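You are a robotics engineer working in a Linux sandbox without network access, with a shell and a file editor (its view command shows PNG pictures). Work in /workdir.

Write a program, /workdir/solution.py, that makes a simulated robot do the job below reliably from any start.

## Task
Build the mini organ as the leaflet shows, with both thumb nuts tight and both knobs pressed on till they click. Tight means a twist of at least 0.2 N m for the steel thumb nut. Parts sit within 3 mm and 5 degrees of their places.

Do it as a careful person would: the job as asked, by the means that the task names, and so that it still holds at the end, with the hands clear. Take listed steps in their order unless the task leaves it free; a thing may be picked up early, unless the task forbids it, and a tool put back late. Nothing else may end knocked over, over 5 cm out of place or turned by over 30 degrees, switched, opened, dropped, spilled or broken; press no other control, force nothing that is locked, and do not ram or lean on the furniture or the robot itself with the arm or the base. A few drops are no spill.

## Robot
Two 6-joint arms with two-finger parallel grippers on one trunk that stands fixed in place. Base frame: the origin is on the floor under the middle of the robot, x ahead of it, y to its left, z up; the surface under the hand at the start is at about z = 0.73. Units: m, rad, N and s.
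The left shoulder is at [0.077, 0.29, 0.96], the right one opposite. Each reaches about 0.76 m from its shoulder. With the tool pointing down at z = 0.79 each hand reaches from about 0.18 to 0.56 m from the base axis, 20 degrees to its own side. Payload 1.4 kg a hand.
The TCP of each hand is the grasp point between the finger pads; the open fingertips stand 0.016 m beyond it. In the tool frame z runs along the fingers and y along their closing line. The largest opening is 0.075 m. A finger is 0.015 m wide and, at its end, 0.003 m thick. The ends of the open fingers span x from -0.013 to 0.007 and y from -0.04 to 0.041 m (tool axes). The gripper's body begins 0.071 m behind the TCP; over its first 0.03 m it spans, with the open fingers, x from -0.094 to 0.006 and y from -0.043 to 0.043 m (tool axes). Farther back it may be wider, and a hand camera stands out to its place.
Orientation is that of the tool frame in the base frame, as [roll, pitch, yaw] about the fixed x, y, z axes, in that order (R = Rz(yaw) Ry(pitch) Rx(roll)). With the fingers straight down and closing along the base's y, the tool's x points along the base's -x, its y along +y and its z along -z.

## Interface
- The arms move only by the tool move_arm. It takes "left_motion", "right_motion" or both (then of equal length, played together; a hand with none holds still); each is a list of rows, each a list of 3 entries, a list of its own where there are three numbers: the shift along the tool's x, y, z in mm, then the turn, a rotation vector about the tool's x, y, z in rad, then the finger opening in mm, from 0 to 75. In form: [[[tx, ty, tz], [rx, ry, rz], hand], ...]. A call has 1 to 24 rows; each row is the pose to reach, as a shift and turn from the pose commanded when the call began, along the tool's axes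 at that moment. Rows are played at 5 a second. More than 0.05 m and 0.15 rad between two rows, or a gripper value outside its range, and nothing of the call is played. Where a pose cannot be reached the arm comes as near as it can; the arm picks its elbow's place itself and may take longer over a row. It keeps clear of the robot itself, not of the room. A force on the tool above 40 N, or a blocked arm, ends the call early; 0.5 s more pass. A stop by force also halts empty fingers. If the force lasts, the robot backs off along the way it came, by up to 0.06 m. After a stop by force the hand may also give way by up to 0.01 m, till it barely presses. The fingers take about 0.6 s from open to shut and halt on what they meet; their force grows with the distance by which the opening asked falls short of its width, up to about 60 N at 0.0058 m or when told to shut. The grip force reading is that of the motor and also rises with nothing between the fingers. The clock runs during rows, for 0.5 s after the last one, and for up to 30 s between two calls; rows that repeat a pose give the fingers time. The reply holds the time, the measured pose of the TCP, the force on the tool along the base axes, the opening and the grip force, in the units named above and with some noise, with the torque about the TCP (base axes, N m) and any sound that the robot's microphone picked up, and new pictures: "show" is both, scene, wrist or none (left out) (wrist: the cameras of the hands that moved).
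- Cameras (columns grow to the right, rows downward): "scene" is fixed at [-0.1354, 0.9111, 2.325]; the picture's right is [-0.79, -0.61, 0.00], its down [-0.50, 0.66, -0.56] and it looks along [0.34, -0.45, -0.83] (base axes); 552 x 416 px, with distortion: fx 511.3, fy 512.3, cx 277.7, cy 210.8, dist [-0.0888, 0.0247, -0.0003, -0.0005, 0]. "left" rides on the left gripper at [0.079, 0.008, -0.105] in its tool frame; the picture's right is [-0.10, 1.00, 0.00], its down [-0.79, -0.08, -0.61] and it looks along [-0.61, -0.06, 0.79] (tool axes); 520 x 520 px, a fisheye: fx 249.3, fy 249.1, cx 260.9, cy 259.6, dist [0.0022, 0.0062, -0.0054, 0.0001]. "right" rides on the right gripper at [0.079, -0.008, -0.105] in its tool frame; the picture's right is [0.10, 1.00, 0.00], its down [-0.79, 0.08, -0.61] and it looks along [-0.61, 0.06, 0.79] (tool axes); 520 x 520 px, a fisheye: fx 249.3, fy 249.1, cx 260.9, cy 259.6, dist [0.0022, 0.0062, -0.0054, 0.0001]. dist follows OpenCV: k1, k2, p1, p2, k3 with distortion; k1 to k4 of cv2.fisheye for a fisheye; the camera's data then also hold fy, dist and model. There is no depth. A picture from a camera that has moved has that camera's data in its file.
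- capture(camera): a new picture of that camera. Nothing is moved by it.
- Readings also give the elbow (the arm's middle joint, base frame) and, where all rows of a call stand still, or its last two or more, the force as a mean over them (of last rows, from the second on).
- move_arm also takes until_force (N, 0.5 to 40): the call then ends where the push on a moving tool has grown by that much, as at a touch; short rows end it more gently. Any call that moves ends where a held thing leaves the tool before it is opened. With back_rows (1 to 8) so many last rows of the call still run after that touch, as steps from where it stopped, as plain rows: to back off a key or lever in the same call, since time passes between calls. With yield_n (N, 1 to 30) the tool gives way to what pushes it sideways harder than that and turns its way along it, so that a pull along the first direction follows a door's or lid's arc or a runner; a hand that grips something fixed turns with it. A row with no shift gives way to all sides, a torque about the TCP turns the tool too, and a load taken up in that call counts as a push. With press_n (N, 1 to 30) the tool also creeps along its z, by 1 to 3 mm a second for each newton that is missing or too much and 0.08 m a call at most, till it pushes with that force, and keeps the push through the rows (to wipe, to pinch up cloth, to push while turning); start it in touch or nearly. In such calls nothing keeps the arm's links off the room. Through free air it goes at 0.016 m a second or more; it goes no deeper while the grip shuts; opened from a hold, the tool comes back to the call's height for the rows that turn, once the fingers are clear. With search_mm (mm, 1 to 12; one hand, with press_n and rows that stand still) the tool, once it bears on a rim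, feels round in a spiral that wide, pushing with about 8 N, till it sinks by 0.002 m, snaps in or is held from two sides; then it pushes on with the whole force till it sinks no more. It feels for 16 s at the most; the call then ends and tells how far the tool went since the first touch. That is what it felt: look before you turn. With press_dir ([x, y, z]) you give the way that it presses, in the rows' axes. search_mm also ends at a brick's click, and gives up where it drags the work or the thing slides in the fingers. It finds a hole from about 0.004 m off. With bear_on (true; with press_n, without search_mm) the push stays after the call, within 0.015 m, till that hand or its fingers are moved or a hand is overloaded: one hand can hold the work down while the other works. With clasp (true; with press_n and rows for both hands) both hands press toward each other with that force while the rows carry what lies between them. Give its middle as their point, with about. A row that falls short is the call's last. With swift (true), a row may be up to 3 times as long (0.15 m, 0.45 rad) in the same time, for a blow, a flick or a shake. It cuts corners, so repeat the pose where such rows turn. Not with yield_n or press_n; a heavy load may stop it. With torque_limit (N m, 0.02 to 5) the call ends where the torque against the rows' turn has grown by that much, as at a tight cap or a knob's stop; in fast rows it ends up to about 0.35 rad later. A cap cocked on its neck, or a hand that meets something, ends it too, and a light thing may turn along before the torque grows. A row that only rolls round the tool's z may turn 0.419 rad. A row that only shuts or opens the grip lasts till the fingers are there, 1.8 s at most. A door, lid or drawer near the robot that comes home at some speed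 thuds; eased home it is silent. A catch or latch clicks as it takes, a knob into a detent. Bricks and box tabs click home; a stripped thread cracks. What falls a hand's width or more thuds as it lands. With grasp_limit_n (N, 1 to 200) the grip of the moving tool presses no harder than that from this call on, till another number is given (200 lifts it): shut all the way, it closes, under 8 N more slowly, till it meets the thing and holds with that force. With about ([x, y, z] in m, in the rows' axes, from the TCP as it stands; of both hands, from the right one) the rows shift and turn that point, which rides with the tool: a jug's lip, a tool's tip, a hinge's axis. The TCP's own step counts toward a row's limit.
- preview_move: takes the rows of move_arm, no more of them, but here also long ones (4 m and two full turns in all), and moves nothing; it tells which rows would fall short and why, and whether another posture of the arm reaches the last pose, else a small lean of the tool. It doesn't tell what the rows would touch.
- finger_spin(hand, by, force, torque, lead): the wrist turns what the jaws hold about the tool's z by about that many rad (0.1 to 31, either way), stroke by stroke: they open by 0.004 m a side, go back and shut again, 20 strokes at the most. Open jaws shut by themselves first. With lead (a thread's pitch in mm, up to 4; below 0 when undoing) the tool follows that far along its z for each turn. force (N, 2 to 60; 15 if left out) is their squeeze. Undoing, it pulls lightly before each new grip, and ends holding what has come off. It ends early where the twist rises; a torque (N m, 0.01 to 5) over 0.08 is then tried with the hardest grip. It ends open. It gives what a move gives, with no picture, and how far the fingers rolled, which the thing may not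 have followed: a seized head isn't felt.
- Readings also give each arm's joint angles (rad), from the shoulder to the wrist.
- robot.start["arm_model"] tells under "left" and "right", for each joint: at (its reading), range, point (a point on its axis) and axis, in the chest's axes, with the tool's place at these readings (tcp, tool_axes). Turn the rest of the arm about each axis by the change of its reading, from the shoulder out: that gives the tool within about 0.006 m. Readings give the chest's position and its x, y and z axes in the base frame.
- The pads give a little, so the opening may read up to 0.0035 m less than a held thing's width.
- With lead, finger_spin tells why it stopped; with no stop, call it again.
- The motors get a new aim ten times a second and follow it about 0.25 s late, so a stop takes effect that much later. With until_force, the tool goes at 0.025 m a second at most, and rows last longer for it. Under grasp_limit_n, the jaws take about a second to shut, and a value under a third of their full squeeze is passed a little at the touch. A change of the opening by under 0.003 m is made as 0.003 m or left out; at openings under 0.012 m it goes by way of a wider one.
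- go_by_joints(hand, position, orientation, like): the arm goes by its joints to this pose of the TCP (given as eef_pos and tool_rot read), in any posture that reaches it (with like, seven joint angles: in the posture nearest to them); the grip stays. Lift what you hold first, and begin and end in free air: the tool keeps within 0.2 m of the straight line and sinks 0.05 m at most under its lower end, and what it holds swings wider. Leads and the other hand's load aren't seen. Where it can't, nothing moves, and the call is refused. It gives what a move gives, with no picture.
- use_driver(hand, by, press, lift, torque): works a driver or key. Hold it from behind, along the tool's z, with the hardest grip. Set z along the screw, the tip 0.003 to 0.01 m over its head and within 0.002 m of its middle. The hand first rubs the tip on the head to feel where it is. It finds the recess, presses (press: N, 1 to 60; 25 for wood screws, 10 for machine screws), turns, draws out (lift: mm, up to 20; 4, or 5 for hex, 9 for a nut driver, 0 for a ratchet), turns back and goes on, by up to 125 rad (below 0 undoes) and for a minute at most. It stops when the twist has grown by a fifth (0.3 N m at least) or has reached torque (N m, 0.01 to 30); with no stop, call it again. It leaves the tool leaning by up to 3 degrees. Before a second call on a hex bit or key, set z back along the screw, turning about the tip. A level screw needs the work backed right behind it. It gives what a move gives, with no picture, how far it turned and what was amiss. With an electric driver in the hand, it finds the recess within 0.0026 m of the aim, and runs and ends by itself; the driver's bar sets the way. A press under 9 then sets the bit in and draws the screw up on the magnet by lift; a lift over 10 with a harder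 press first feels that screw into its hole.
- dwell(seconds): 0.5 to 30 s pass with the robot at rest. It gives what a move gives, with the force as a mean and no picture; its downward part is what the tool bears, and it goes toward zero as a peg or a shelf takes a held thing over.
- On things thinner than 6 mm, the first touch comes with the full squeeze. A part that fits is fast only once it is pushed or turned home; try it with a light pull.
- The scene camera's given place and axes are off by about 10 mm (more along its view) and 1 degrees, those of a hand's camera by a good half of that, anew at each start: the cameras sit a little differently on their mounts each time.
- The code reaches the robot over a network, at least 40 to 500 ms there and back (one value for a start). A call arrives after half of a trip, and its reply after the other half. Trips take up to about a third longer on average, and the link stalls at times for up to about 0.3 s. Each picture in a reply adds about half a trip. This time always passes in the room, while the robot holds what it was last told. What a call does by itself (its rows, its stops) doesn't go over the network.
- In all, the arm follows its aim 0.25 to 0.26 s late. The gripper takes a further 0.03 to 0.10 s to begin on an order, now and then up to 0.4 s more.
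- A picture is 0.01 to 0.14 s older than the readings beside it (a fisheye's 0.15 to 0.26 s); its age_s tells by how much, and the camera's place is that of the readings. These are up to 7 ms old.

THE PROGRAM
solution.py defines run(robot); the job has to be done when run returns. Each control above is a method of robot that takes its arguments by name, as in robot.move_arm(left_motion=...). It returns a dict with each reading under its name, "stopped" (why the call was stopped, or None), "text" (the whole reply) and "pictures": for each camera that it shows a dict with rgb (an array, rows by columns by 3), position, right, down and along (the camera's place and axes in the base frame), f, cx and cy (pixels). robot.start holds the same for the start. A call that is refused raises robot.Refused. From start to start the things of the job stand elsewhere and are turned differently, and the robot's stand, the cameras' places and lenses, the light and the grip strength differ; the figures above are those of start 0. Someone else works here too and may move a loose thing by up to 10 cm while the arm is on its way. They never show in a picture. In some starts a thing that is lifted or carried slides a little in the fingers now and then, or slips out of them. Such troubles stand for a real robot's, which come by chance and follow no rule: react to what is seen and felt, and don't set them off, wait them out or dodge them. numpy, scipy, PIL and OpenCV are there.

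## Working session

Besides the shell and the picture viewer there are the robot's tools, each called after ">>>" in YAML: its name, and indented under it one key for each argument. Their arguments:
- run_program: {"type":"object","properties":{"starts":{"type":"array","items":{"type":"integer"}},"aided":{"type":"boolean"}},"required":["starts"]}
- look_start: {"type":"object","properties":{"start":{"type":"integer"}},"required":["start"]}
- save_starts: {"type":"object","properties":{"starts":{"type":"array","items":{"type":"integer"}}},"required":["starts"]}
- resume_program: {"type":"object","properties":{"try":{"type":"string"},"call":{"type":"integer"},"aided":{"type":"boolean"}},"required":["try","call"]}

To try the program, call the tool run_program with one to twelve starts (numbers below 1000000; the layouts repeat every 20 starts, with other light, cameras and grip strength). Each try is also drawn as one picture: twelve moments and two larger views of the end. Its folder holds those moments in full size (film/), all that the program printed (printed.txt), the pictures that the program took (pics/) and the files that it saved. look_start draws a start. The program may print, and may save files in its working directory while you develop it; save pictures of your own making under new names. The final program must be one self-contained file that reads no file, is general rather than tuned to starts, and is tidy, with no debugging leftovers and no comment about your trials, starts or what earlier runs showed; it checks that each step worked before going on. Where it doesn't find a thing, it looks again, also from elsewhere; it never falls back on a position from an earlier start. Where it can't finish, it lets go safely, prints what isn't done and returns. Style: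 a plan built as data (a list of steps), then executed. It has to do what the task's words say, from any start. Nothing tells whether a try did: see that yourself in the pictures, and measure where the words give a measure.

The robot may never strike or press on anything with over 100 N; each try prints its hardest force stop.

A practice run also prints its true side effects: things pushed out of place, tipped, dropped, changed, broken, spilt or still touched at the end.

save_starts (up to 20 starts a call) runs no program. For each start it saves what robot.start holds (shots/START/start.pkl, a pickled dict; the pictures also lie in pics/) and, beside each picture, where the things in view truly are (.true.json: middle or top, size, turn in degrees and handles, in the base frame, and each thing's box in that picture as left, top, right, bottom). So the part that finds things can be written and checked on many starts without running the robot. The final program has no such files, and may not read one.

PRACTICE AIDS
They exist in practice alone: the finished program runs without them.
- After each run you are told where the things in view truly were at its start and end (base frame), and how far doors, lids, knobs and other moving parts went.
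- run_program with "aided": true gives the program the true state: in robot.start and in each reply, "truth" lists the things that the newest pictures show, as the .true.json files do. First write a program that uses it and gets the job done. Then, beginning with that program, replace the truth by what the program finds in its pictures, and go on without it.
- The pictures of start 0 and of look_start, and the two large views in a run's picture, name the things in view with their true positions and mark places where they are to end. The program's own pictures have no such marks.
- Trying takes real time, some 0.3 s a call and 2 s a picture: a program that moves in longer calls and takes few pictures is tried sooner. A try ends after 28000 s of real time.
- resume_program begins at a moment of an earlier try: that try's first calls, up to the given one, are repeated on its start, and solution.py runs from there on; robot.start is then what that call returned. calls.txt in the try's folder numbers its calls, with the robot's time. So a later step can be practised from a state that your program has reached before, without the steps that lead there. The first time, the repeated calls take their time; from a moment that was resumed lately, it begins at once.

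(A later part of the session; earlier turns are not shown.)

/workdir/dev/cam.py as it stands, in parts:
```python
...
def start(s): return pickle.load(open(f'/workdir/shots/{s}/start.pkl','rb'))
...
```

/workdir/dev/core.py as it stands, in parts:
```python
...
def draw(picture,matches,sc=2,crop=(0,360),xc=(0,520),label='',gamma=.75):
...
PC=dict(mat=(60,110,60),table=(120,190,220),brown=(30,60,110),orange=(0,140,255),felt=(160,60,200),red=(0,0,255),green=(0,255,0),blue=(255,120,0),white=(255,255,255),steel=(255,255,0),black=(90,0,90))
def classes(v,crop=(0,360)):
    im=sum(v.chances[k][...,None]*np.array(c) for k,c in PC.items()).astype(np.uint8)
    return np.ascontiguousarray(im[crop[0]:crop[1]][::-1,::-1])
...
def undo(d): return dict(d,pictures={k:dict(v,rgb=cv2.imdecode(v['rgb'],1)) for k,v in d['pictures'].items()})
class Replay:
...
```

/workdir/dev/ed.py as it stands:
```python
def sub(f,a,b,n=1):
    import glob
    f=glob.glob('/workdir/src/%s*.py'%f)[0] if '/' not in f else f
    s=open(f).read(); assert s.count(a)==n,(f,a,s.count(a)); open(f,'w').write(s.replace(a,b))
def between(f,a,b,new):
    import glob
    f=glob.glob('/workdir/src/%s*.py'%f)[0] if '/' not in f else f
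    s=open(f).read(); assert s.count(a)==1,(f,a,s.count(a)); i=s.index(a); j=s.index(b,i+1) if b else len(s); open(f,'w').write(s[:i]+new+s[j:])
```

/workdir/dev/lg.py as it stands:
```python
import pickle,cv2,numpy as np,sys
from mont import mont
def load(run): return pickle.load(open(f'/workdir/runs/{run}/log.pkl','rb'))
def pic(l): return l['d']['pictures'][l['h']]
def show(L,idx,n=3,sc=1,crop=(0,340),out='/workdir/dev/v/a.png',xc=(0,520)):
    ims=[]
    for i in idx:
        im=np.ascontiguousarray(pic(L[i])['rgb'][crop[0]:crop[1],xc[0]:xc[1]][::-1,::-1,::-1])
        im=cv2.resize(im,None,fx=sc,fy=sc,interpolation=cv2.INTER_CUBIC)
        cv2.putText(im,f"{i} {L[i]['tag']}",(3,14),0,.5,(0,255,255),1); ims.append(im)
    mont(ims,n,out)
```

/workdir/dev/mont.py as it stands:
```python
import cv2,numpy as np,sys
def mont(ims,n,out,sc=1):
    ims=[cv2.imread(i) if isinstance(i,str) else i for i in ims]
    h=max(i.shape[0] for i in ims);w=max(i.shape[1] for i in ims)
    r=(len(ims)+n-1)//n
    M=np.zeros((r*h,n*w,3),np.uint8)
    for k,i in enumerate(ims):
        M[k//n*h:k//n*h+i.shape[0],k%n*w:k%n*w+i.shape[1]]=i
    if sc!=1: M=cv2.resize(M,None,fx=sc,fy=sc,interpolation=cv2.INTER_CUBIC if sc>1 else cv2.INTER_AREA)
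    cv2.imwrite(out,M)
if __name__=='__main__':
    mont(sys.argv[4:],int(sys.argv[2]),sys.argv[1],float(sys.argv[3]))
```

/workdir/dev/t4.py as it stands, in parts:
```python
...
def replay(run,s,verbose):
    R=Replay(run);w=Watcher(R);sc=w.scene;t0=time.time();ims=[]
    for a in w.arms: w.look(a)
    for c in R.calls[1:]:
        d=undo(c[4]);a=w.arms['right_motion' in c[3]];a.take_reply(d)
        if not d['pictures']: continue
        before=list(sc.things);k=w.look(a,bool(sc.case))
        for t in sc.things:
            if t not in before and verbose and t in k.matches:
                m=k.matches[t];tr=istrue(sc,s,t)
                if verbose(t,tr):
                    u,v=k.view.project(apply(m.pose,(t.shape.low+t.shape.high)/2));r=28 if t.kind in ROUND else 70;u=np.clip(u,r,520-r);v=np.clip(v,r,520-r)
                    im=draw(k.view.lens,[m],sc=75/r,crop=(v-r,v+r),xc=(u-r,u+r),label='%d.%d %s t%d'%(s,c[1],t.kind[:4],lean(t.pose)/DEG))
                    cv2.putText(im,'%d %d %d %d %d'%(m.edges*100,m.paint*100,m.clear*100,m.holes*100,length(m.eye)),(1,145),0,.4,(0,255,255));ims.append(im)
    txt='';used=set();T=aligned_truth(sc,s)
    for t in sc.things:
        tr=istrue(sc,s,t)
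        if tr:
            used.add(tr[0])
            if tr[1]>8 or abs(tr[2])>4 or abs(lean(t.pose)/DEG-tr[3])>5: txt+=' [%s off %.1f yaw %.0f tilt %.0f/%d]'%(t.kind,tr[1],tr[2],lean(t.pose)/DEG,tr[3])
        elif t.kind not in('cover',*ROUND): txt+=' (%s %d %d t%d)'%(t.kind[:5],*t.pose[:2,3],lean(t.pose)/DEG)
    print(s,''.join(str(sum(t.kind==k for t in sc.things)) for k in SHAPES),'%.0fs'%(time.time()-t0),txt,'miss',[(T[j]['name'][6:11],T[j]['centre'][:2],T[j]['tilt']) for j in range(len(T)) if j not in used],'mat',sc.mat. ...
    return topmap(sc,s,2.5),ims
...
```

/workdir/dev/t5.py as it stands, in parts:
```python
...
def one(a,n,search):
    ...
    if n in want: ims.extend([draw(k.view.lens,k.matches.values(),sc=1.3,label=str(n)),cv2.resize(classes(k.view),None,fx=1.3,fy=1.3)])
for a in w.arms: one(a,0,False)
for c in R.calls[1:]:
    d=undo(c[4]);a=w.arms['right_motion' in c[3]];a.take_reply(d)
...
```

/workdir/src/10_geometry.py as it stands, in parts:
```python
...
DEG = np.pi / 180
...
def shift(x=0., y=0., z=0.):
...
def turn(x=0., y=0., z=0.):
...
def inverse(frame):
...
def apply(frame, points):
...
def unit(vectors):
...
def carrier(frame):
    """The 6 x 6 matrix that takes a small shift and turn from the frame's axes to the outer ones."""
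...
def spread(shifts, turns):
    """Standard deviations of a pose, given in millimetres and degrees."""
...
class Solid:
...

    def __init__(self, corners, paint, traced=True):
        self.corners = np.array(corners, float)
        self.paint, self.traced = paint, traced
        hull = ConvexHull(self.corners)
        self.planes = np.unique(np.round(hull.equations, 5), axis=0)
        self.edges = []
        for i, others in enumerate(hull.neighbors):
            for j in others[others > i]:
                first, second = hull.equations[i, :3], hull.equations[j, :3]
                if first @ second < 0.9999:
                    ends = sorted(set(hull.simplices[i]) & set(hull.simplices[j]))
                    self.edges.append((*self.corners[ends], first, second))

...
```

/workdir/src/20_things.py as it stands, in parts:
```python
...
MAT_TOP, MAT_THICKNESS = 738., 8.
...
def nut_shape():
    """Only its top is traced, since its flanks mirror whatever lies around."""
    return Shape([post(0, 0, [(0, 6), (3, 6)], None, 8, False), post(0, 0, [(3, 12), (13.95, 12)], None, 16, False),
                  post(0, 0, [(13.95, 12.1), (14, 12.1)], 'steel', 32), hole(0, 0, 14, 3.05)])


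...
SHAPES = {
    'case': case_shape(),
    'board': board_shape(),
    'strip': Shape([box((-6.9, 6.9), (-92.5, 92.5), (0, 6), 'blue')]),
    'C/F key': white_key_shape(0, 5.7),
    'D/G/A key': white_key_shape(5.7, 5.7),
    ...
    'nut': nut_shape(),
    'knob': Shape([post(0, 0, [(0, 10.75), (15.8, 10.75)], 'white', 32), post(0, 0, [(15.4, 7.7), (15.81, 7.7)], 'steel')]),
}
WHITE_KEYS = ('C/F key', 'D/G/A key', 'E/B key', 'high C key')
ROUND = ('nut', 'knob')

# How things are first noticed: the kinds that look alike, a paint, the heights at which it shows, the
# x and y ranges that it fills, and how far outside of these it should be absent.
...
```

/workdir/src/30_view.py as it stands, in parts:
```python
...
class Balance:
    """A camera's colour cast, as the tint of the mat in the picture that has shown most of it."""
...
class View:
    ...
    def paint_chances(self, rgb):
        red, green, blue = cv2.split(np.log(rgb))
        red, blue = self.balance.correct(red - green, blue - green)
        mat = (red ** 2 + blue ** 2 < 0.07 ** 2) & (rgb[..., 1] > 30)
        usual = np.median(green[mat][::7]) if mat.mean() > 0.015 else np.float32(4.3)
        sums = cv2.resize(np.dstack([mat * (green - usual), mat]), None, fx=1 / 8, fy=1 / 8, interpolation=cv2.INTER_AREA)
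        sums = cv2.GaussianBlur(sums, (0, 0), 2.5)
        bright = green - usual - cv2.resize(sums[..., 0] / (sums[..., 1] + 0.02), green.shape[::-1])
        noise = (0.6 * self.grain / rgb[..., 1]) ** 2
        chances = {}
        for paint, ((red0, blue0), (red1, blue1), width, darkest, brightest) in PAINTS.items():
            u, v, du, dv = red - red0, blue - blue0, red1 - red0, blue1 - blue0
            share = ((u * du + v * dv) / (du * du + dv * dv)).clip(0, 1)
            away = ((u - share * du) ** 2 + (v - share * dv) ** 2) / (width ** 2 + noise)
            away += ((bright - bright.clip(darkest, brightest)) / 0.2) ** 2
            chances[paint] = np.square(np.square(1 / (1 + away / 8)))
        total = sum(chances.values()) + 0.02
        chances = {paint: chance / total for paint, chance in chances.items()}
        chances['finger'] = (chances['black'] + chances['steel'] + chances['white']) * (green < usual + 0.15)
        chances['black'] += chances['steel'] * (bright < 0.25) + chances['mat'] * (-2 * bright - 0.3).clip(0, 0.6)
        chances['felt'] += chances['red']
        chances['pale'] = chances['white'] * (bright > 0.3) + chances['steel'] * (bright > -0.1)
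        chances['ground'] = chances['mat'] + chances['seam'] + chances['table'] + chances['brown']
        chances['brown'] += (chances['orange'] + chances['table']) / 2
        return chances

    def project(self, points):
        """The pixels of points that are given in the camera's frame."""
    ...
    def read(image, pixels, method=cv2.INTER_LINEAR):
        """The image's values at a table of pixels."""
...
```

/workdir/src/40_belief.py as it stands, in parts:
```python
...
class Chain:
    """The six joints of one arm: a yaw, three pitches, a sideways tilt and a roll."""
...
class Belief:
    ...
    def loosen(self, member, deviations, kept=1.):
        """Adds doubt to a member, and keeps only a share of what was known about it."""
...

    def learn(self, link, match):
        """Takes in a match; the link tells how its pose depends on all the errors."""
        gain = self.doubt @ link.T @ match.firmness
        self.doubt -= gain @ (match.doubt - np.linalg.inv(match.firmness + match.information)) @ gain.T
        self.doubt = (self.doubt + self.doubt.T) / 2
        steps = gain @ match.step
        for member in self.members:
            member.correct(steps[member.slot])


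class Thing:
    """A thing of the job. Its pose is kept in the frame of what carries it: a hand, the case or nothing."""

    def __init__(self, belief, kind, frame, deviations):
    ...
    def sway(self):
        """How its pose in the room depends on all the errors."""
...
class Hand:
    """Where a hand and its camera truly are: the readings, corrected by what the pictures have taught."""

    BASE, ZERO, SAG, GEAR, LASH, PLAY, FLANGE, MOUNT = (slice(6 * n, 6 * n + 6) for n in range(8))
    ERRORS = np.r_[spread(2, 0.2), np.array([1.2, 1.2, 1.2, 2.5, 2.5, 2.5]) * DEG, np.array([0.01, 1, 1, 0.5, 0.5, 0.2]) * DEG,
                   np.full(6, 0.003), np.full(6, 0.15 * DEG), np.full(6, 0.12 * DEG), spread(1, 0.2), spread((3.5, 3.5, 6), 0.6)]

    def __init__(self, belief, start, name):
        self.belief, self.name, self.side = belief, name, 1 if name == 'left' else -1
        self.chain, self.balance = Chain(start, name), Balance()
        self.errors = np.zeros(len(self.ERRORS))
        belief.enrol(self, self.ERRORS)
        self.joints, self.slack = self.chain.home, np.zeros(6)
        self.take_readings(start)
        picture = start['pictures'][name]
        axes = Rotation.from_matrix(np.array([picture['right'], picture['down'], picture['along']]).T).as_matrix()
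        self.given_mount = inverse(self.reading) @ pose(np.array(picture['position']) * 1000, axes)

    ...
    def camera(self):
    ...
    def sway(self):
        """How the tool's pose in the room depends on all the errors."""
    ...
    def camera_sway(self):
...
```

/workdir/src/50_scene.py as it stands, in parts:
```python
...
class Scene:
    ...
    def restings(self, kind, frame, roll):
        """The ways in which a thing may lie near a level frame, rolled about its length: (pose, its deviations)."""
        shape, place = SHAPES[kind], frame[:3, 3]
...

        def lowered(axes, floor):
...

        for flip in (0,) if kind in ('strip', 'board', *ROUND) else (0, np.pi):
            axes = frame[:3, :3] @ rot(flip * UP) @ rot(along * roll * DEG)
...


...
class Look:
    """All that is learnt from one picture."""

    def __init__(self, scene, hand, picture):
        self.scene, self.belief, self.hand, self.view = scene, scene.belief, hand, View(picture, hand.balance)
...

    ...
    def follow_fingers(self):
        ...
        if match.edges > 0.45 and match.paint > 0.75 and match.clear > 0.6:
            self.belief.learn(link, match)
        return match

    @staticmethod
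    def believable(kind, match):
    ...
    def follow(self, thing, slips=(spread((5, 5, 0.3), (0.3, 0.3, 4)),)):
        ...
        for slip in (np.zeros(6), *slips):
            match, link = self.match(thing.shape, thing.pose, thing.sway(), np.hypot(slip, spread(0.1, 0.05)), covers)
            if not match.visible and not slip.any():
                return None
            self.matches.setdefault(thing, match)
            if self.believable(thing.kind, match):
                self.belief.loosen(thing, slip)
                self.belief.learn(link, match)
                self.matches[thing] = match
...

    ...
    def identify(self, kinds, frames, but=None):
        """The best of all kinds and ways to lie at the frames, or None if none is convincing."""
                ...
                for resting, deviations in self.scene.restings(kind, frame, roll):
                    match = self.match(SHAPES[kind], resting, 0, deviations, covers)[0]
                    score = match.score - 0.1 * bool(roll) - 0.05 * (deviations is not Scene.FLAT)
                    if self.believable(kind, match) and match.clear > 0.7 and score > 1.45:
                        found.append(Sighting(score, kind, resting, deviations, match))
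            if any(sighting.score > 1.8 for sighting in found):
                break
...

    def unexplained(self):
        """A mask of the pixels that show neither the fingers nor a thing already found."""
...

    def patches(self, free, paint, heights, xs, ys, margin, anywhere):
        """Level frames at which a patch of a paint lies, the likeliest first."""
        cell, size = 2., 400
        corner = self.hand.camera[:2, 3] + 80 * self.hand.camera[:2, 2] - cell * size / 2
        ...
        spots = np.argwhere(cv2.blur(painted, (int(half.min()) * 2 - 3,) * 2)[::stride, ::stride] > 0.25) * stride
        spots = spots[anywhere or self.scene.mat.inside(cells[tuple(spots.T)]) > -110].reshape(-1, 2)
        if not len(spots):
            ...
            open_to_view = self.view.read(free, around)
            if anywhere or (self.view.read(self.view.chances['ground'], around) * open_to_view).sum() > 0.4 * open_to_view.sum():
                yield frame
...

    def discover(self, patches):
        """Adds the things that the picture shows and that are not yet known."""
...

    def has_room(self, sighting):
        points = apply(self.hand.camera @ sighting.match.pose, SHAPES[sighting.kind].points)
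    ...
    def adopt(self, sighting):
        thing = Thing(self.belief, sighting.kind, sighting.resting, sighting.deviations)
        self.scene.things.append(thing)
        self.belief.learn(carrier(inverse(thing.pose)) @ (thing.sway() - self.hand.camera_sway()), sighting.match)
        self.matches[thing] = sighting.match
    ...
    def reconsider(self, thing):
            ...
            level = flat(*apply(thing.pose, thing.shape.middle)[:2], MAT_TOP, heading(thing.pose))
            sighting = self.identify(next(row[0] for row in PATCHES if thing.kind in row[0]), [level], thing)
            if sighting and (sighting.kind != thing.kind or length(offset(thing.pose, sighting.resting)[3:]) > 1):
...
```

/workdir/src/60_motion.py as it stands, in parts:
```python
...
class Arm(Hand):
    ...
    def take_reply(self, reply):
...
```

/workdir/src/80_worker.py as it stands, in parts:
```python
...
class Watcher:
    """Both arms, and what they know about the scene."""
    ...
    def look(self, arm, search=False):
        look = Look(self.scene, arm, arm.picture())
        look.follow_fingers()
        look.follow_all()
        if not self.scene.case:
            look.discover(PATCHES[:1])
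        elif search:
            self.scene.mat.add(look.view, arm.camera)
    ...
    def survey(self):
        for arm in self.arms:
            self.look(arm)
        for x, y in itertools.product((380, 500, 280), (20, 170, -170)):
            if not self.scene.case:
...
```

```bash
cd /workdir/dev && python - <<'E'
from ed import *
between('40','    ERRORS = np.r_','    def __init__','''    ERRORS = np.r_[spread((20, 2, 2), (0.1, 0.8, 0.35)), np.array([0.3, 0.6, 0.5, 2.6, 1.4, 2.1]) * DEG,
                   np.array([0.01, 0.3, 1.1, 0.9, 0.5, 0.2]) * DEG, np.full(6, 0.002), np.full(6, 0.1 * DEG),
                   np.full(6, 0.1 * DEG), spread((0.7, 0.7, 2), 0.4), spread((3.5, 3.5, 6.5), 0.5)]

''')
sub('40','''        picture = start['pictures'][name]
''','''        belief.observe((carrier(inverse(self.pose)) @ self.sway())[:3], np.zeros(3), np.array([2., 4., 4.]))
        picture = start['pictures'][name]
''')
sub('40','''    def learn(self, link, match):
        """Takes in a match; the link tells how its pose depends on all the errors."""
        gain = self.doubt @ link.T @ match.firmness
        self.doubt -= gain @ (match.doubt - np.linalg.inv(match.firmness + match.information)) @ gain.T
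        self.doubt = (self.doubt + self.doubt.T) / 2
        steps = gain @ match.step
''','''    def learn(self, link, match):
        """Takes in a match; the link tells how its pose depends on all the errors."""
        gain = self.doubt @ link.T @ match.firmness
        self.update(gain @ match.step, gain @ (match.doubt - np.linalg.inv(match.firmness + match.information)) @ gain.T)

    def observe(self, link, surplus, deviations):
        """Takes in that some linked figures are greater than believed by a surplus."""
        gain = self.doubt @ link.T @ np.linalg.inv(link @ self.doubt @ link.T + np.diag(deviations ** 2))
        self.update(gain @ surplus, gain @ link @ self.doubt)

    def update(self, steps, relief):
        self.doubt = (self.doubt - relief + (self.doubt - relief).T) / 2
''')
sub('50','''            if not match.visible and not slip.any():
                return None
            self.matches.setdefault(thing, match)
            if self.believable(thing.kind, match):
''','''            if not slip.any() and (not match.visible or match.shown < 0.3):
                return None
            self.matches.setdefault(thing, match)
            if self.believable(thing.kind, match) and (match.shown > 0.45 or not slip.any()):
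''')
sub('50','''            self.belief.learn(link, match)
        return match
''','''            self.belief.learn(link, match)
            self.hand.finger_views += 1
''')
sub('40','self.chain, self.balance = Chain(start, name), Balance()','self.chain, self.balance, self.finger_views = Chain(start, name), Balance(), 0')
sub('80','        look.follow_fingers()\n','        if arm.finger_views < 6:\n            look.follow_fingers()\n')
sub('80','''        for arm in self.arms:
            self.look(arm)
        for x, y in itertools.product((380, 500, 280), (20, 170, -170)):''','''        for y, x in itertools.product((30, 180, -150), (420, 520, 320)):''')
sub('50','''                    match = self.match(SHAPES[kind], resting, 0, deviations, covers)[0]
''','''                    if not roll and unit(self.hand.camera[:3, 3] - resting[:3, 3]) @ resting[:3, 2] < 0.4:
                        continue
                    match = self.match(SHAPES[kind], resting, 0, deviations, covers)[0]
''')
sub('./t4.py',"    for a in w.arms: w.look(a)\n","")
sub('./t5.py',"for a in w.arms: one(a,0,False)\n","")
E
python t4.py "(not tr and t.kind!='cover' and (lean(t.pose)>.05 or t.kind not in ROUND)) or (tr and (abs(tr[2])>10 or lean(t.pose)>.05))" 008_start\*
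```

```text
1 11133215123 22s  (C/F k 209 -393 t62) miss [] mat [438. 179.]
0 11123215122 24s  miss [] mat [176. 438.]
10 11123115122 20s  miss [('white', [0.339, 0.423], 24)] mat [439. 180.]
11 11123313113 23s  (E/B k 222 -335 t61) miss [('black', [0.227, -0.29], 0), ('black', [0.32, -0.302], 0)] mat [178. 438.]
12 11123214112 20s  miss [('black', [0.219, -0.292], 0)] mat [439. 179.]
14 11123215122 22s  miss [] mat [437. 177.]
15 11123215122 19s  miss [] mat [178. 438.]
18 11122214122 19s  miss [('white', [0.427, 0.538], 90), ('black', [0.385, -0.207], 0)] mat [178. 438.]
2 11123215111 18s  miss [] mat [177. 439.]
19 11123215112 24s  miss [] mat [439. 178.]
3 11100005101 7s  miss [('white', [0.585, 0.21], 0), ('white', [0.409, 0.21], 0), ('white', [0.626, 0.382], 0), ('white', [0.409, 0.153], 0), ('white', [0.668, 0.272], 0), ('white', [0.585, 0.154], 0), ('white', [0.403, 0.271], 0), ('white', [0.688, 0.313], 6)] mat [178. 312.]
8 11122215121 31s  miss [('white', [0.433, 0.366], 0)] mat [177. 437.]
```

View /workdir/dev/v/b.png

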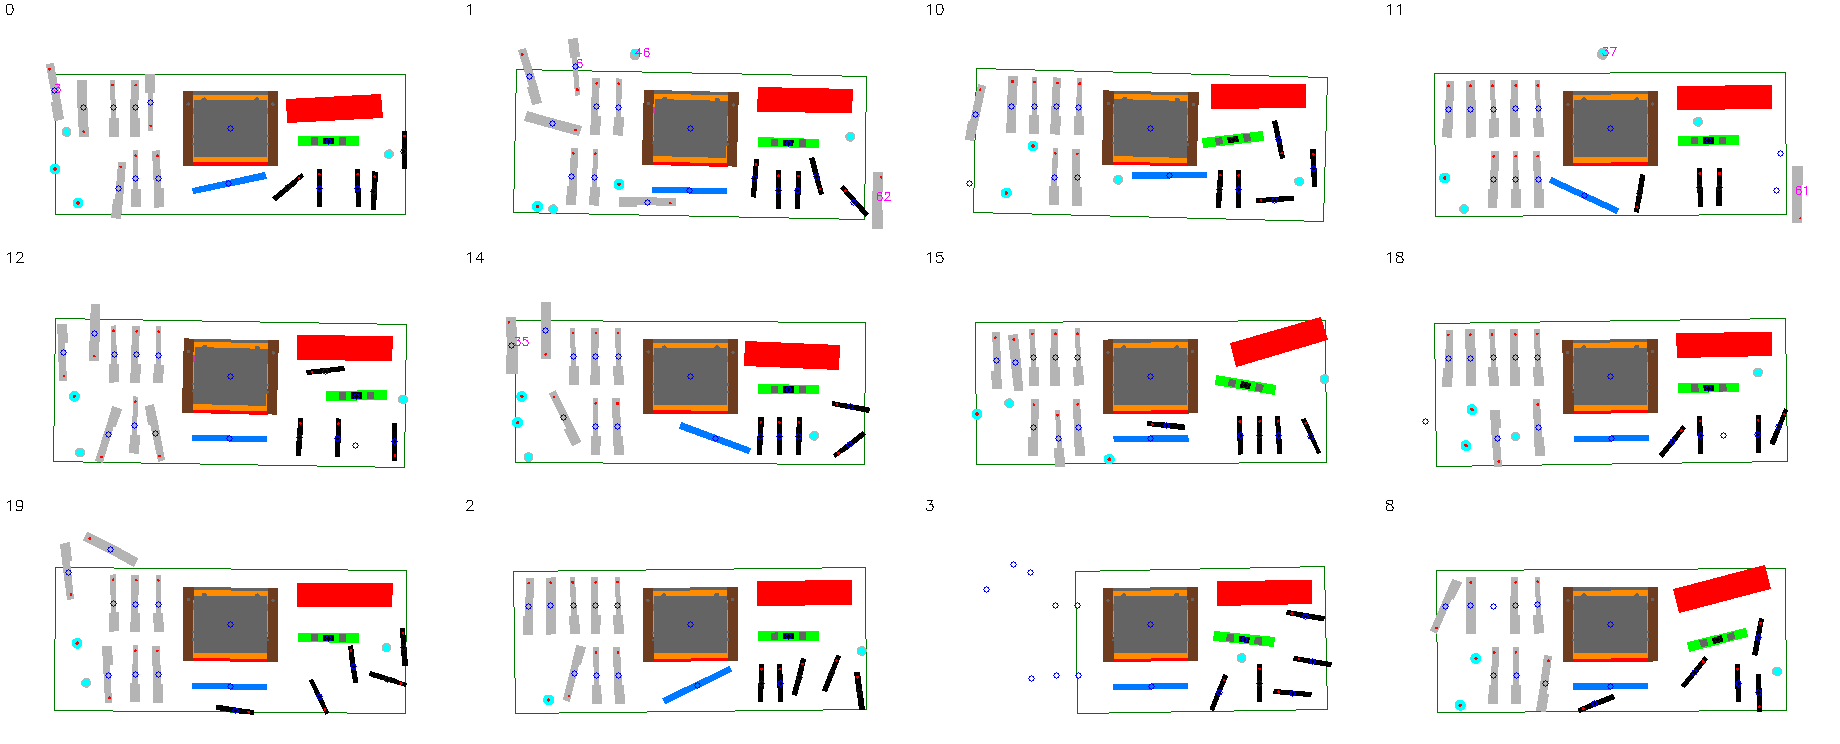

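```bash
cd /workdir/dev && python - <<'E'
from ed import *
between('40','    def learn(self, link, match):','    def observe','''    def learn(self, link, match, deviations):
        """Takes in a match; the link tells how its pose depends on all the errors."""
        doubt = link @ self.doubt @ link.T + np.diag(deviations ** 2)
        firmness = np.linalg.inv(doubt)
        left = np.linalg.inv(firmness + match.information)
        gain = self.doubt @ link.T @ firmness
        self.update(gain @ left @ (match.firmness + match.information) @ match.step, gain @ (doubt - left) @ gain.T)

''')
sub('50','''            self.belief.learn(link, match)
            self.hand.finger''','''            self.belief.learn(link, match, spread(0.7, 0.7))
            self.hand.finger''')
sub('50','np.hypot(slip, spread(0.1, 0.05))','np.hypot(slip, self.NOISE)')
sub('50','''                self.belief.loosen(thing, slip)
                self.belief.learn(link, match)''','''                self.belief.loosen(thing, 3 * slip)
                self.belief.learn(link, match, self.NOISE)''')
sub('50','''    def __init__(self, scene, hand, picture):''','''    NOISE = spread(0.2, 0.1)

    def __init__(self, scene, hand, picture):''')
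sub('50','''        thing = Thing(self.belief, sighting.kind, sighting.resting, sighting.deviations)
''','''        free = np.where(sighting.deviations > spread(1, 1), spread(100, 30), sighting.deviations)
        thing = Thing(self.belief, sighting.kind, sighting.resting, free)
''')
sub('50','self.hand.camera_sway()), sighting.match)','self.hand.camera_sway()), sighting.match, self.NOISE)')
E
cat > t6.py <<'E'
from t4 import *
ims=[]
for arg in sys.argv[1:]:
    run,n=arg.split(':');n=int(n);R=Replay(run);w=Watcher(R);sc=w.scene
    for c in R.calls[1:n+1]:
        d=undo(c[4]);a=w.arms['right_motion' in c[3]];a.take_reply(d);extra=[]
        if c[1]==n:
            oi,om=Look.identify,Look.match
            def ident(self,kinds,frames,but=None):
                ms=[]
                def mt(s,shape,*x): r=om(s,shape,*x);ms.append(r[0]);return r
                Look.match=mt;r=oi(self,kinds,frames,but);Look.match=om
                if ms and not but:
                    m=max(ms,key=lambda m:m.score);extra.append(m)
                    print(arg,[k for k in SHAPES if SHAPES[k] is m.shape][0],frames[0][:2,3].round(),len(ms),np.array([m.score,m.edges,m.paint,m.clear,m.shown,m.surprise]),bool(r))
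                return r
            Look.identify=ident
        if d['pictures']: k=w.look(a,bool(sc.case))
    Look.identify=oi
    ims+=[draw(k.view.lens,extra,sc=.9,label=arg),cv2.resize(classes(k.view),None,fx=.9,fy=.9)]
mont(ims,4,'v/a.png')
E
python t6.py 008_start3:2 008_start10:5 008_start11:12 008_start12:11 008_start18:6 008_start8:7 008_start2:6 008_start12:5
```

```text
008_start3:2 case [508. -79.] 4 [1.02 0.31 0.69 0.59 0.82 3.61] False
008_start3:2 case [623. -73.] 4 [0.91 0.23 0.37 0.84 0.94 3.29] False
008_start10:5 high C key [537. 324.] 8 [2.01 0.96 0.82 0.97 1.   0.84] True
008_start10:5 black key [507. 479.] 12 [1.06 0.37 0.49 0.81 1.   3.09] False
008_start10:5 knob [557. 405.] 4 [0.94 0.29 0.43 0.71 1.   0.24] False
008_start10:5 nut [237. 315.] 4 [0.82 0.27 0.31 0.78 0.67 2.26] False
008_start10:5 nut [593. 443.] 4 [1.13 0.57 0.16 0.96 1.   1.89] False
008_start10:5 knob [551. 459.] 2 [0.94 0.35 0.44 0.59 1.   4.2 ] False
008_start10:5 nut [661. 171.] 4 [1.12 0.56 0.2  0.92 1.   2.3 ] False
008_start10:5 knob [535. 409.] 6 [0.99 0.28 0.58 0.7  1.   2.32] False
008_start10:5 nut [553. 435.] 4 [1.15 0.62 0.08 0.98 1.   3.08] False
008_start11:12 E/B key [ 219. -343.] 48 [1.58 0.72 0.62 0.96 0.98 4.47] False
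008_start11:12 E/B key [ 215. -377.] 24 [1.25 0.39 0.64 0.79 0.92 3.4 ] False
008_start11:12 black key [ 313. -303.] 6 [1.31 0.43 0.65 0.81 1.   1.85] False
008_start11:12 black key [ 137. -221.] 12 [1.5  0.64 0.85 0.73 0.89 5.5 ] False
008_start11:12 black key [ 231. -285.] 6 [1.38 0.56 0.59 0.76 1.   2.45] False
008_start11:12 nut [ 265. -343.] 4 [0.92 0.35 0.32 0.82 1.   2.15] False
008_start11:12 knob [559. -93.] 4 [1.09 0.4  0.62 0.6  1.   4.36] False
008_start12:11 board [ 338. -304.] 1 [1.67 0.68 0.87 0.97 0.98 0.97] True
008_start12:11 board [ 336. -220.] 1 [0.74 0.1  0.15 0.99 0.78 0.47] False
008_start12:11 black key [ 232. -254.] 6 [1.47 0.6  0.77 0.68 1.   0.53] False
008_start12:11 black key [ 222. -394.] 6 [1.71 0.81 0.7  0.82 1.   1.38] True
008_start12:11 black key [ 218. -298.] 6 [1.35 0.61 0.64 0.7  1.   1.5 ] False
008_start12:11 knob [ 332. -418.] 4 [1.58 0.74 0.56 0.96 1.   2.07] True
008_start12:11 nut [ 160. -444.] 4 [1.2  0.62 0.02 0.99 0.42 4.23] False
008_start12:11 knob [ 212. -448.] 4 [1.07 0.37 0.39 0.85 1.   4.18] False
008_start12:11 nut [ 188. -446.] 4 [0.99 0.34 0.02 0.99 1.   1.89] False
008_start12:11 nut [ 242. -446.] 4 [1.14 0.48 0.01 0.99 1.   0.66] False
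008_start12:11 nut [ 542. -186.] 4 [1.1  0.55 0.2  0.89 1.   1.58] False
008_start18:6 high C key [581. 425.] 8 [2.02 0.96 0.83 0.98 1.   0.72] True
008_start18:6 D/G/A key [411. 539.] 48 [1.69 0.89 0.59 0.71 1.   3.85] True
008_start18:6 nut [529. 484.] 2 [1.01 0.47 0.12 0.96 1.   2.83] False
008_start18:6 nut [693. 284.] 4 [1.13 0.58 0.14 0.94 1.   2.16] False
008_start18:6 nut [581. 558.] 4 [1.19 0.64 0.13 0.96 1.   2.82] False
008_start18:6 knob [277. 384.] 4 [0.88 0.21 0.52 0.68 0.56 2.96] False
008_start18:6 nut [581. 592.] 2 [0.87 0.35 0.08 0.97 1.   2.16] False
008_start18:6 nut [583. 534.] 4 [1.16 0.61 0.13 0.97 1.   3.92] False
008_start18:6 knob [553. 486.] 2 [0.78 0.17 0.57 0.5  0.51 0.75] False
008_start8:7 high C key [427. 433.] 24 [1.57 0.66 0.59 0.93 1.   0.82] True
008_start8:7 D/G/A key [427. 377.] 24 [1.64 0.89 0.27 0.94 1.   0.85] False
008_start8:7 black key [209. 133.] 6 [1.86 0.97 0.76 0.86 0.24 7.65] False
008_start8:7 nut [615. 125.] 2 [0.96 0.46 0.04 0.98 1.   0.84] False
008_start8:7 nut [485. 369.] 2 [1.04 0.35 0.42 0.94 1.   0.45] False
008_start8:7 nut [461. 375.] 2 [1.13 0.38 0.64 0.86 1.   1.36] False
008_start8:7 nut [509. 555.] 4 [0.99 0.44 0.13 0.97 1.   1.84] False
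008_start8:7 nut [371. 379.] 2 [1.1  0.29 0.43 0.89 1.   1.1 ] False
008_start8:7 nut [569. 229.] 2 [1.14 0.5  0.09 0.96 1.   2.84] False
008_start8:7 nut [569. 199.] 2 [0.99 0.41 0.22 0.88 1.   2.97] False
008_start8:7 knob [399. 381.] 2 [0.76 0.07 0.29 0.93 1.   1.02] False
008_start8:7 nut [505. 625.] 2 [0.94 0.34 0.18 0.94 1.   4.16] False
008_start8:7 knob [421. 379.] 2 [0.79 0.11 0.3  0.93 1.   0.98] False
008_start2:6 high C key [585. 373.] 8 [1.94 0.9  0.83 0.94 1.   0.92] True
008_start2:6 D/G/A key [563. 431.] 24 [1.67 0.73 0.8  0.94 0.4  5.07] False
008_start2:6 C/F key [285. 355.] 48 [1.5  0.69 0.67 0.81 0.78 3.14] False
008_start2:6 nut [545. 429.] 2 [0.89 0.36 0.1  0.93 1.   0.61] False
008_start2:6 nut [521. 429.] 2 [1.05 0.51 0.12 0.96 1.   0.49] False
008_start2:6 knob [593. 505.] 4 [0.95 0.35 0.47 0.57 1.   3.43] False
008_start2:6 nut [289. 329.] 4 [1.1  0.34 0.52 0.7  0.71 3.49] False
008_start2:6 knob [509. 465.] 6 [1.43 0.77 0.35 0.83 1.   3.3 ] False
008_start2:6 nut [593. 483.] 6 [1.06 0.52 0.08 0.98 1.   2.51] False
008_start2:6 nut [731. 229.] 2 [1.04 0.5  0.1  0.95 1.   4.57] False
008_start12:5 high C key [490. 356.] 8 [2.01 0.96 0.81 0.99 1.   0.54] True
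008_start12:5 black key [140. 366.] 12 [1.48 0.66 0.77 0.7  0.84 4.83] False
008_start12:5 nut [446. 496.] 4 [1.13 0.58 0.13 0.96 1.   3.06] False
008_start12:5 nut [486. 478.] 4 [1.15 0.57 0.22 0.93 1.   2.38] False
008_start12:5 nut [450. 474.] 4 [1.06 0.53 0.1  0.97 1.   2.01] False
```

View /workdir/dev/v/a.png

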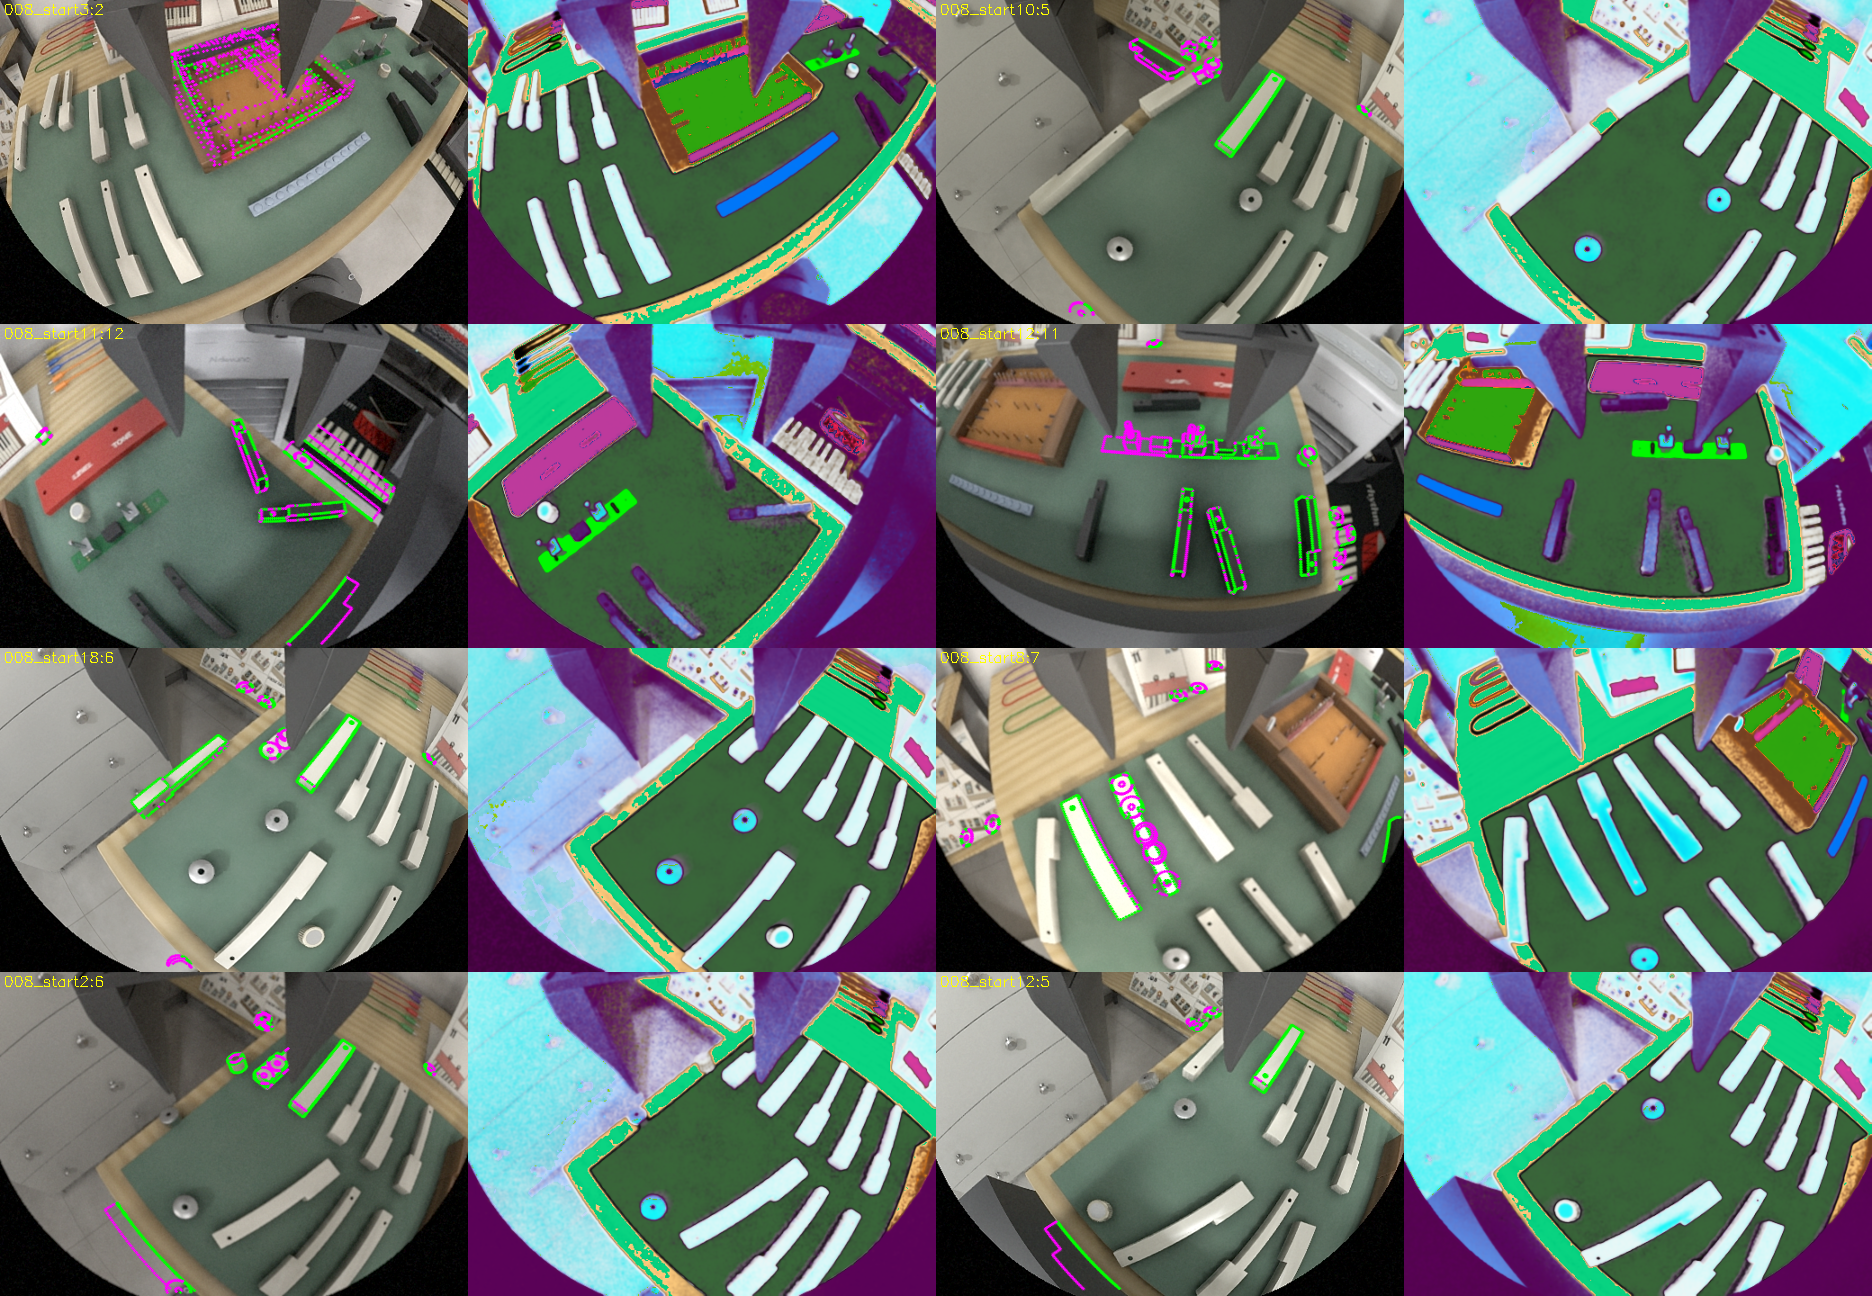

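```bash
cd /workdir/dev && python - <<'E'
from ed import *
sub('30','''        chances['finger'] = (chances['black'] + chances['steel'] + chances['white']) * (green < usual + 0.15)
''','''        chances['grey'] = chances['black'] + chances['steel'] + chances['white']
        chances['finger'] = chances['grey'] * (green < usual + 0.15)
''')
sub('30','''        chances['ground'] =''','''        chances['white'] += chances['steel'] * (bright > 0.45)
        chances['ground'] =''')
sub('20',"(14, 12.1)], 'steel', 32)","(14, 12.1)], 'grey', 32)")
sub('20',"(15.81, 7.7)], 'steel')","(15.81, 7.7)], 'grey')")
between('20','# How things are first noticed',None,'''PARTS = Counter({'board': 1, 'strip': 1, 'C/F key': 2, 'D/G/A key': 3, 'E/B key': 2, 'high C key': 1, 'black key': 5,
                 'cover': 1, 'nut': 2, 'knob': 2})

# How things are first noticed: the kinds that look alike, a paint, the heights at which it shows, the x and y
# ranges that it fills, how far outside of these the ground should show, and how much of it.
Patch = namedtuple('Patch', 'kinds paint heights xs ys margin ground')
PATCHES = [
    Patch(('case',), 'orange', (12,), (-84, 35), (-92, 92), 35, 0),
    Patch(('cover',), 'red', (2, 12), (-28, 28), (-116, 116), 8, 0.4),
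    Patch(WHITE_KEYS, 'pale', (5, 16), (-68, 68), (-4, 4), 13, 0.55),
    Patch(('strip',), 'blue', (6,), (-5, 5), (-90, 90), 9, 0.5),
    Patch(('board',), 'green', (1,), (-9, 9), (-73, 73), 7, 0.4),
    Patch(('black key',), 'black', (22,), (-44, 44), (-3, 3), 10, 0.5),
    Patch(ROUND, 'pale', (12,), (-6, 6), (-6, 6), 12, 0.65),
]


''')
sub('50','''match.clear > 0.7 and score > 1.45:''','''match.clear > 0.6 and score > (1.28 if plain_black else 1.45):''')
sub('50','''                    score = match.score - 0.1''','''                    plain_black = kind == 'black key' and resting[2, 3] > MAT_TOP - 1
                    score = match.score - 0.1''')
sub('50','any(sighting.score > 1.8 for','any(sighting.score > 1.65 for')
sub('50','''    def patches(self, free, paint, heights, xs, ys, margin, anywhere):
        """Level frames at which a patch of a paint lies, the likeliest first."""
''','''    def patches(self, patch):
        """Level frames at which a patch of a paint lies, the likeliest first."""
        free = self.unexplained()
        _, paint, heights, xs, ys, margin, ground = patch
''')
sub('50','spots[anywhere or self.scene','spots[self.scene')
sub('50',"if anywhere or (self.view.read(self.view.chances['ground'], around) * open_to_view).sum() > 0.4 *","if (self.view.read(self.view.chances['ground'], around) * open_to_view).sum() >= ground *")
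between('50','    def discover(self, patches):','    def has_room','''    def gaps_in_border(self):
        """The middles and lengths of the stretches where something unknown hides the table next to the mat."""
        mat, free = self.scene.mat, self.unexplained()
        for side in range(4):
            edge = mat.frame @ turn(z=side * np.pi / 2) @ shift(y=mat.half[1 - side % 2])
            along = np.arange(-mat.half[side % 2] - 8, mat.half[side % 2] + 9, 2.)
            points = apply(edge, np.outer(along, (1, 0, 0)) + (0, 5, -2))
            pixels = self.view.project(apply(inverse(self.hand.camera), points))[None]
            seen = (self.view.read(free, pixels)[0] > 0.5) & (unit(self.hand.camera[:3, 3] - points)[:, 2] > 0.6)
            hidden = seen & (self.view.read(self.view.chances['grey'], pixels)[0] > 0.4)
            for first, last in np.flatnonzero(np.diff(np.r_[0, hidden, 0])).reshape(-1, 2):
                yield edge @ shift(along[first:last].mean()), 2. * (last - first)

    def discover(self, patches):
        """Adds the things that the picture shows and that are not yet known."""
        for patch in patches:
            for frame in self.patches(patch):
                self.consider(patch.kinds, [frame])
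        for frame, extent in list(self.gaps_in_border()):
            for patch in patches:
                if patch.paint in ('pale', 'black') and abs(extent - np.ptp(patch.xs) - 12) < 0.3 * np.ptp(patch.xs) + 11:
                    self.consider(patch.kinds, [frame @ shift(y=out) for out in (3, 12, 21)])

    def discover_case(self):
        for frame in itertools.islice(self.patches(PATCHES[0]), 1):
            frames = [frame @ turn(z=yaw * DEG) @ shift(-np.mean(PATCHES[0].xs)) for yaw in range(0, 360, 15)]
            self.consider(('case',), frames)

    def consider(self, kinds, frames):
        sighting = self.identify(kinds, frames)
        if sighting and sighting.match.shown > (0.5 if kinds == ('case',) else 0.7) and self.has_room(sighting):
            self.adopt(sighting)

''')
sub('50',"if kind in ('strip', 'board', *ROUND) else","if kind in ('case', 'strip', 'board', *ROUND) else")
sub('50',"next(row[0] for row in PATCHES if thing.kind in row[0])","next(patch.kinds for patch in PATCHES if thing.kind in patch.kinds)")
sub('80','look.discover(PATCHES[:1])','look.discover_case()')
sub('80','        elif search:','        if search and self.scene.case:')
sub('./core.py',"for k,c in PC.items()).astype","for k,c in PC.items()).clip(0,255).astype")
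E
python t4.py "(not tr and t.kind!='cover' and (lean(t.pose)>.05 or t.kind not in ROUND)) or (tr and (abs(tr[2])>10 or lean(t.pose)>.05))" 008_start\*;  python mont.py v/b.png 1 1 v/b.png v/a.png; python -c "
import cv2;cv2.imwrite('v/b.png',cv2.imread('v/b.png')[:1050])"
```

```text
1 11123216122 14s  (black 142 -52 t73) miss [] mat [438. 179.]
0 11123225122 17s  (high  225 328 t15) miss [] mat [178. 438.]
10 11123215122 13s  [E/B key off 8.0 yaw 1 tilt 20/24] miss [] mat [177. 437.]
11 11123215122 12s  miss [] mat [440. 179.]
12 11123216131 13s  (black 139 360 t67) miss [] mat [434. 176.]
14 11123216122 16s  (black 141 323 t68) miss [] mat [437. 177.]
15 11123215122 13s  miss [] mat [176. 436.]
18 11122215122 11s  miss [('white', [0.427, 0.538], 90)] mat [177. 439.]
2 11123225122 14s  (high  278 -313 t14) miss [] mat [176. 440.]
19 11123216112 19s  (black 238 228 t70) miss [] mat [437. 179.]
3 11100015101 7s  [black key off 0.9 yaw -180 tilt 0/0] (high  266 -327 t17) miss [('white', [0.585, 0.21], 0), ('white', [0.409, 0.21], 0), ('white', [0.626, 0.382], 0), ('white', [0.409, 0.153], 0), ('white', [0.668, 0.272], 0), ('white', [0.585, 0.154], 0), ('white', [0.403, 0.271], 0), ('white', [0.688, 0.313], 6)] mat [178. 312.]
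8 11123216121 14s  (black 148 30 t75) miss [] mat [177. 437.]multiprocessing.pool.RemoteTraceback: 
"""
Traceback (most recent call last):
  File "/workdir/dev/t4.py", line 30, in job
    def job(run): return replay(run,int(run.split('start')[1]),V)
                         ~~~~~~^^^^^^^^^^^^^^^^^^^^^^^^^^^^^^^^^^
  File "/workdir/dev/t4.py", line 29, in replay
    return topmap(sc,s,2.5),ims
           ~~~~~~^^^^^^^^^^
  File "/workdir/dev/core.py", line 43, in topmap
    col={'white':(180,180,180),'hole':(0,0,255),None:(100,100,100),'black':(0,0,0)}.get(so.paint) or PC[so.paint]
                                                                                                     ~~^^^^^^^^^^
KeyError: 'grey'
"""

The above exception was the direct cause of the following exception:

Traceback (most recent call last):
  File "/workdir/dev/t4.py", line 35, in <module>
    res=mp.Pool(2).map(job,runs,1);mont([r[0] for r in res],4,'v/b.png');ims=[i for r in res for i in r[1]]
KeyError: 'grey'
```

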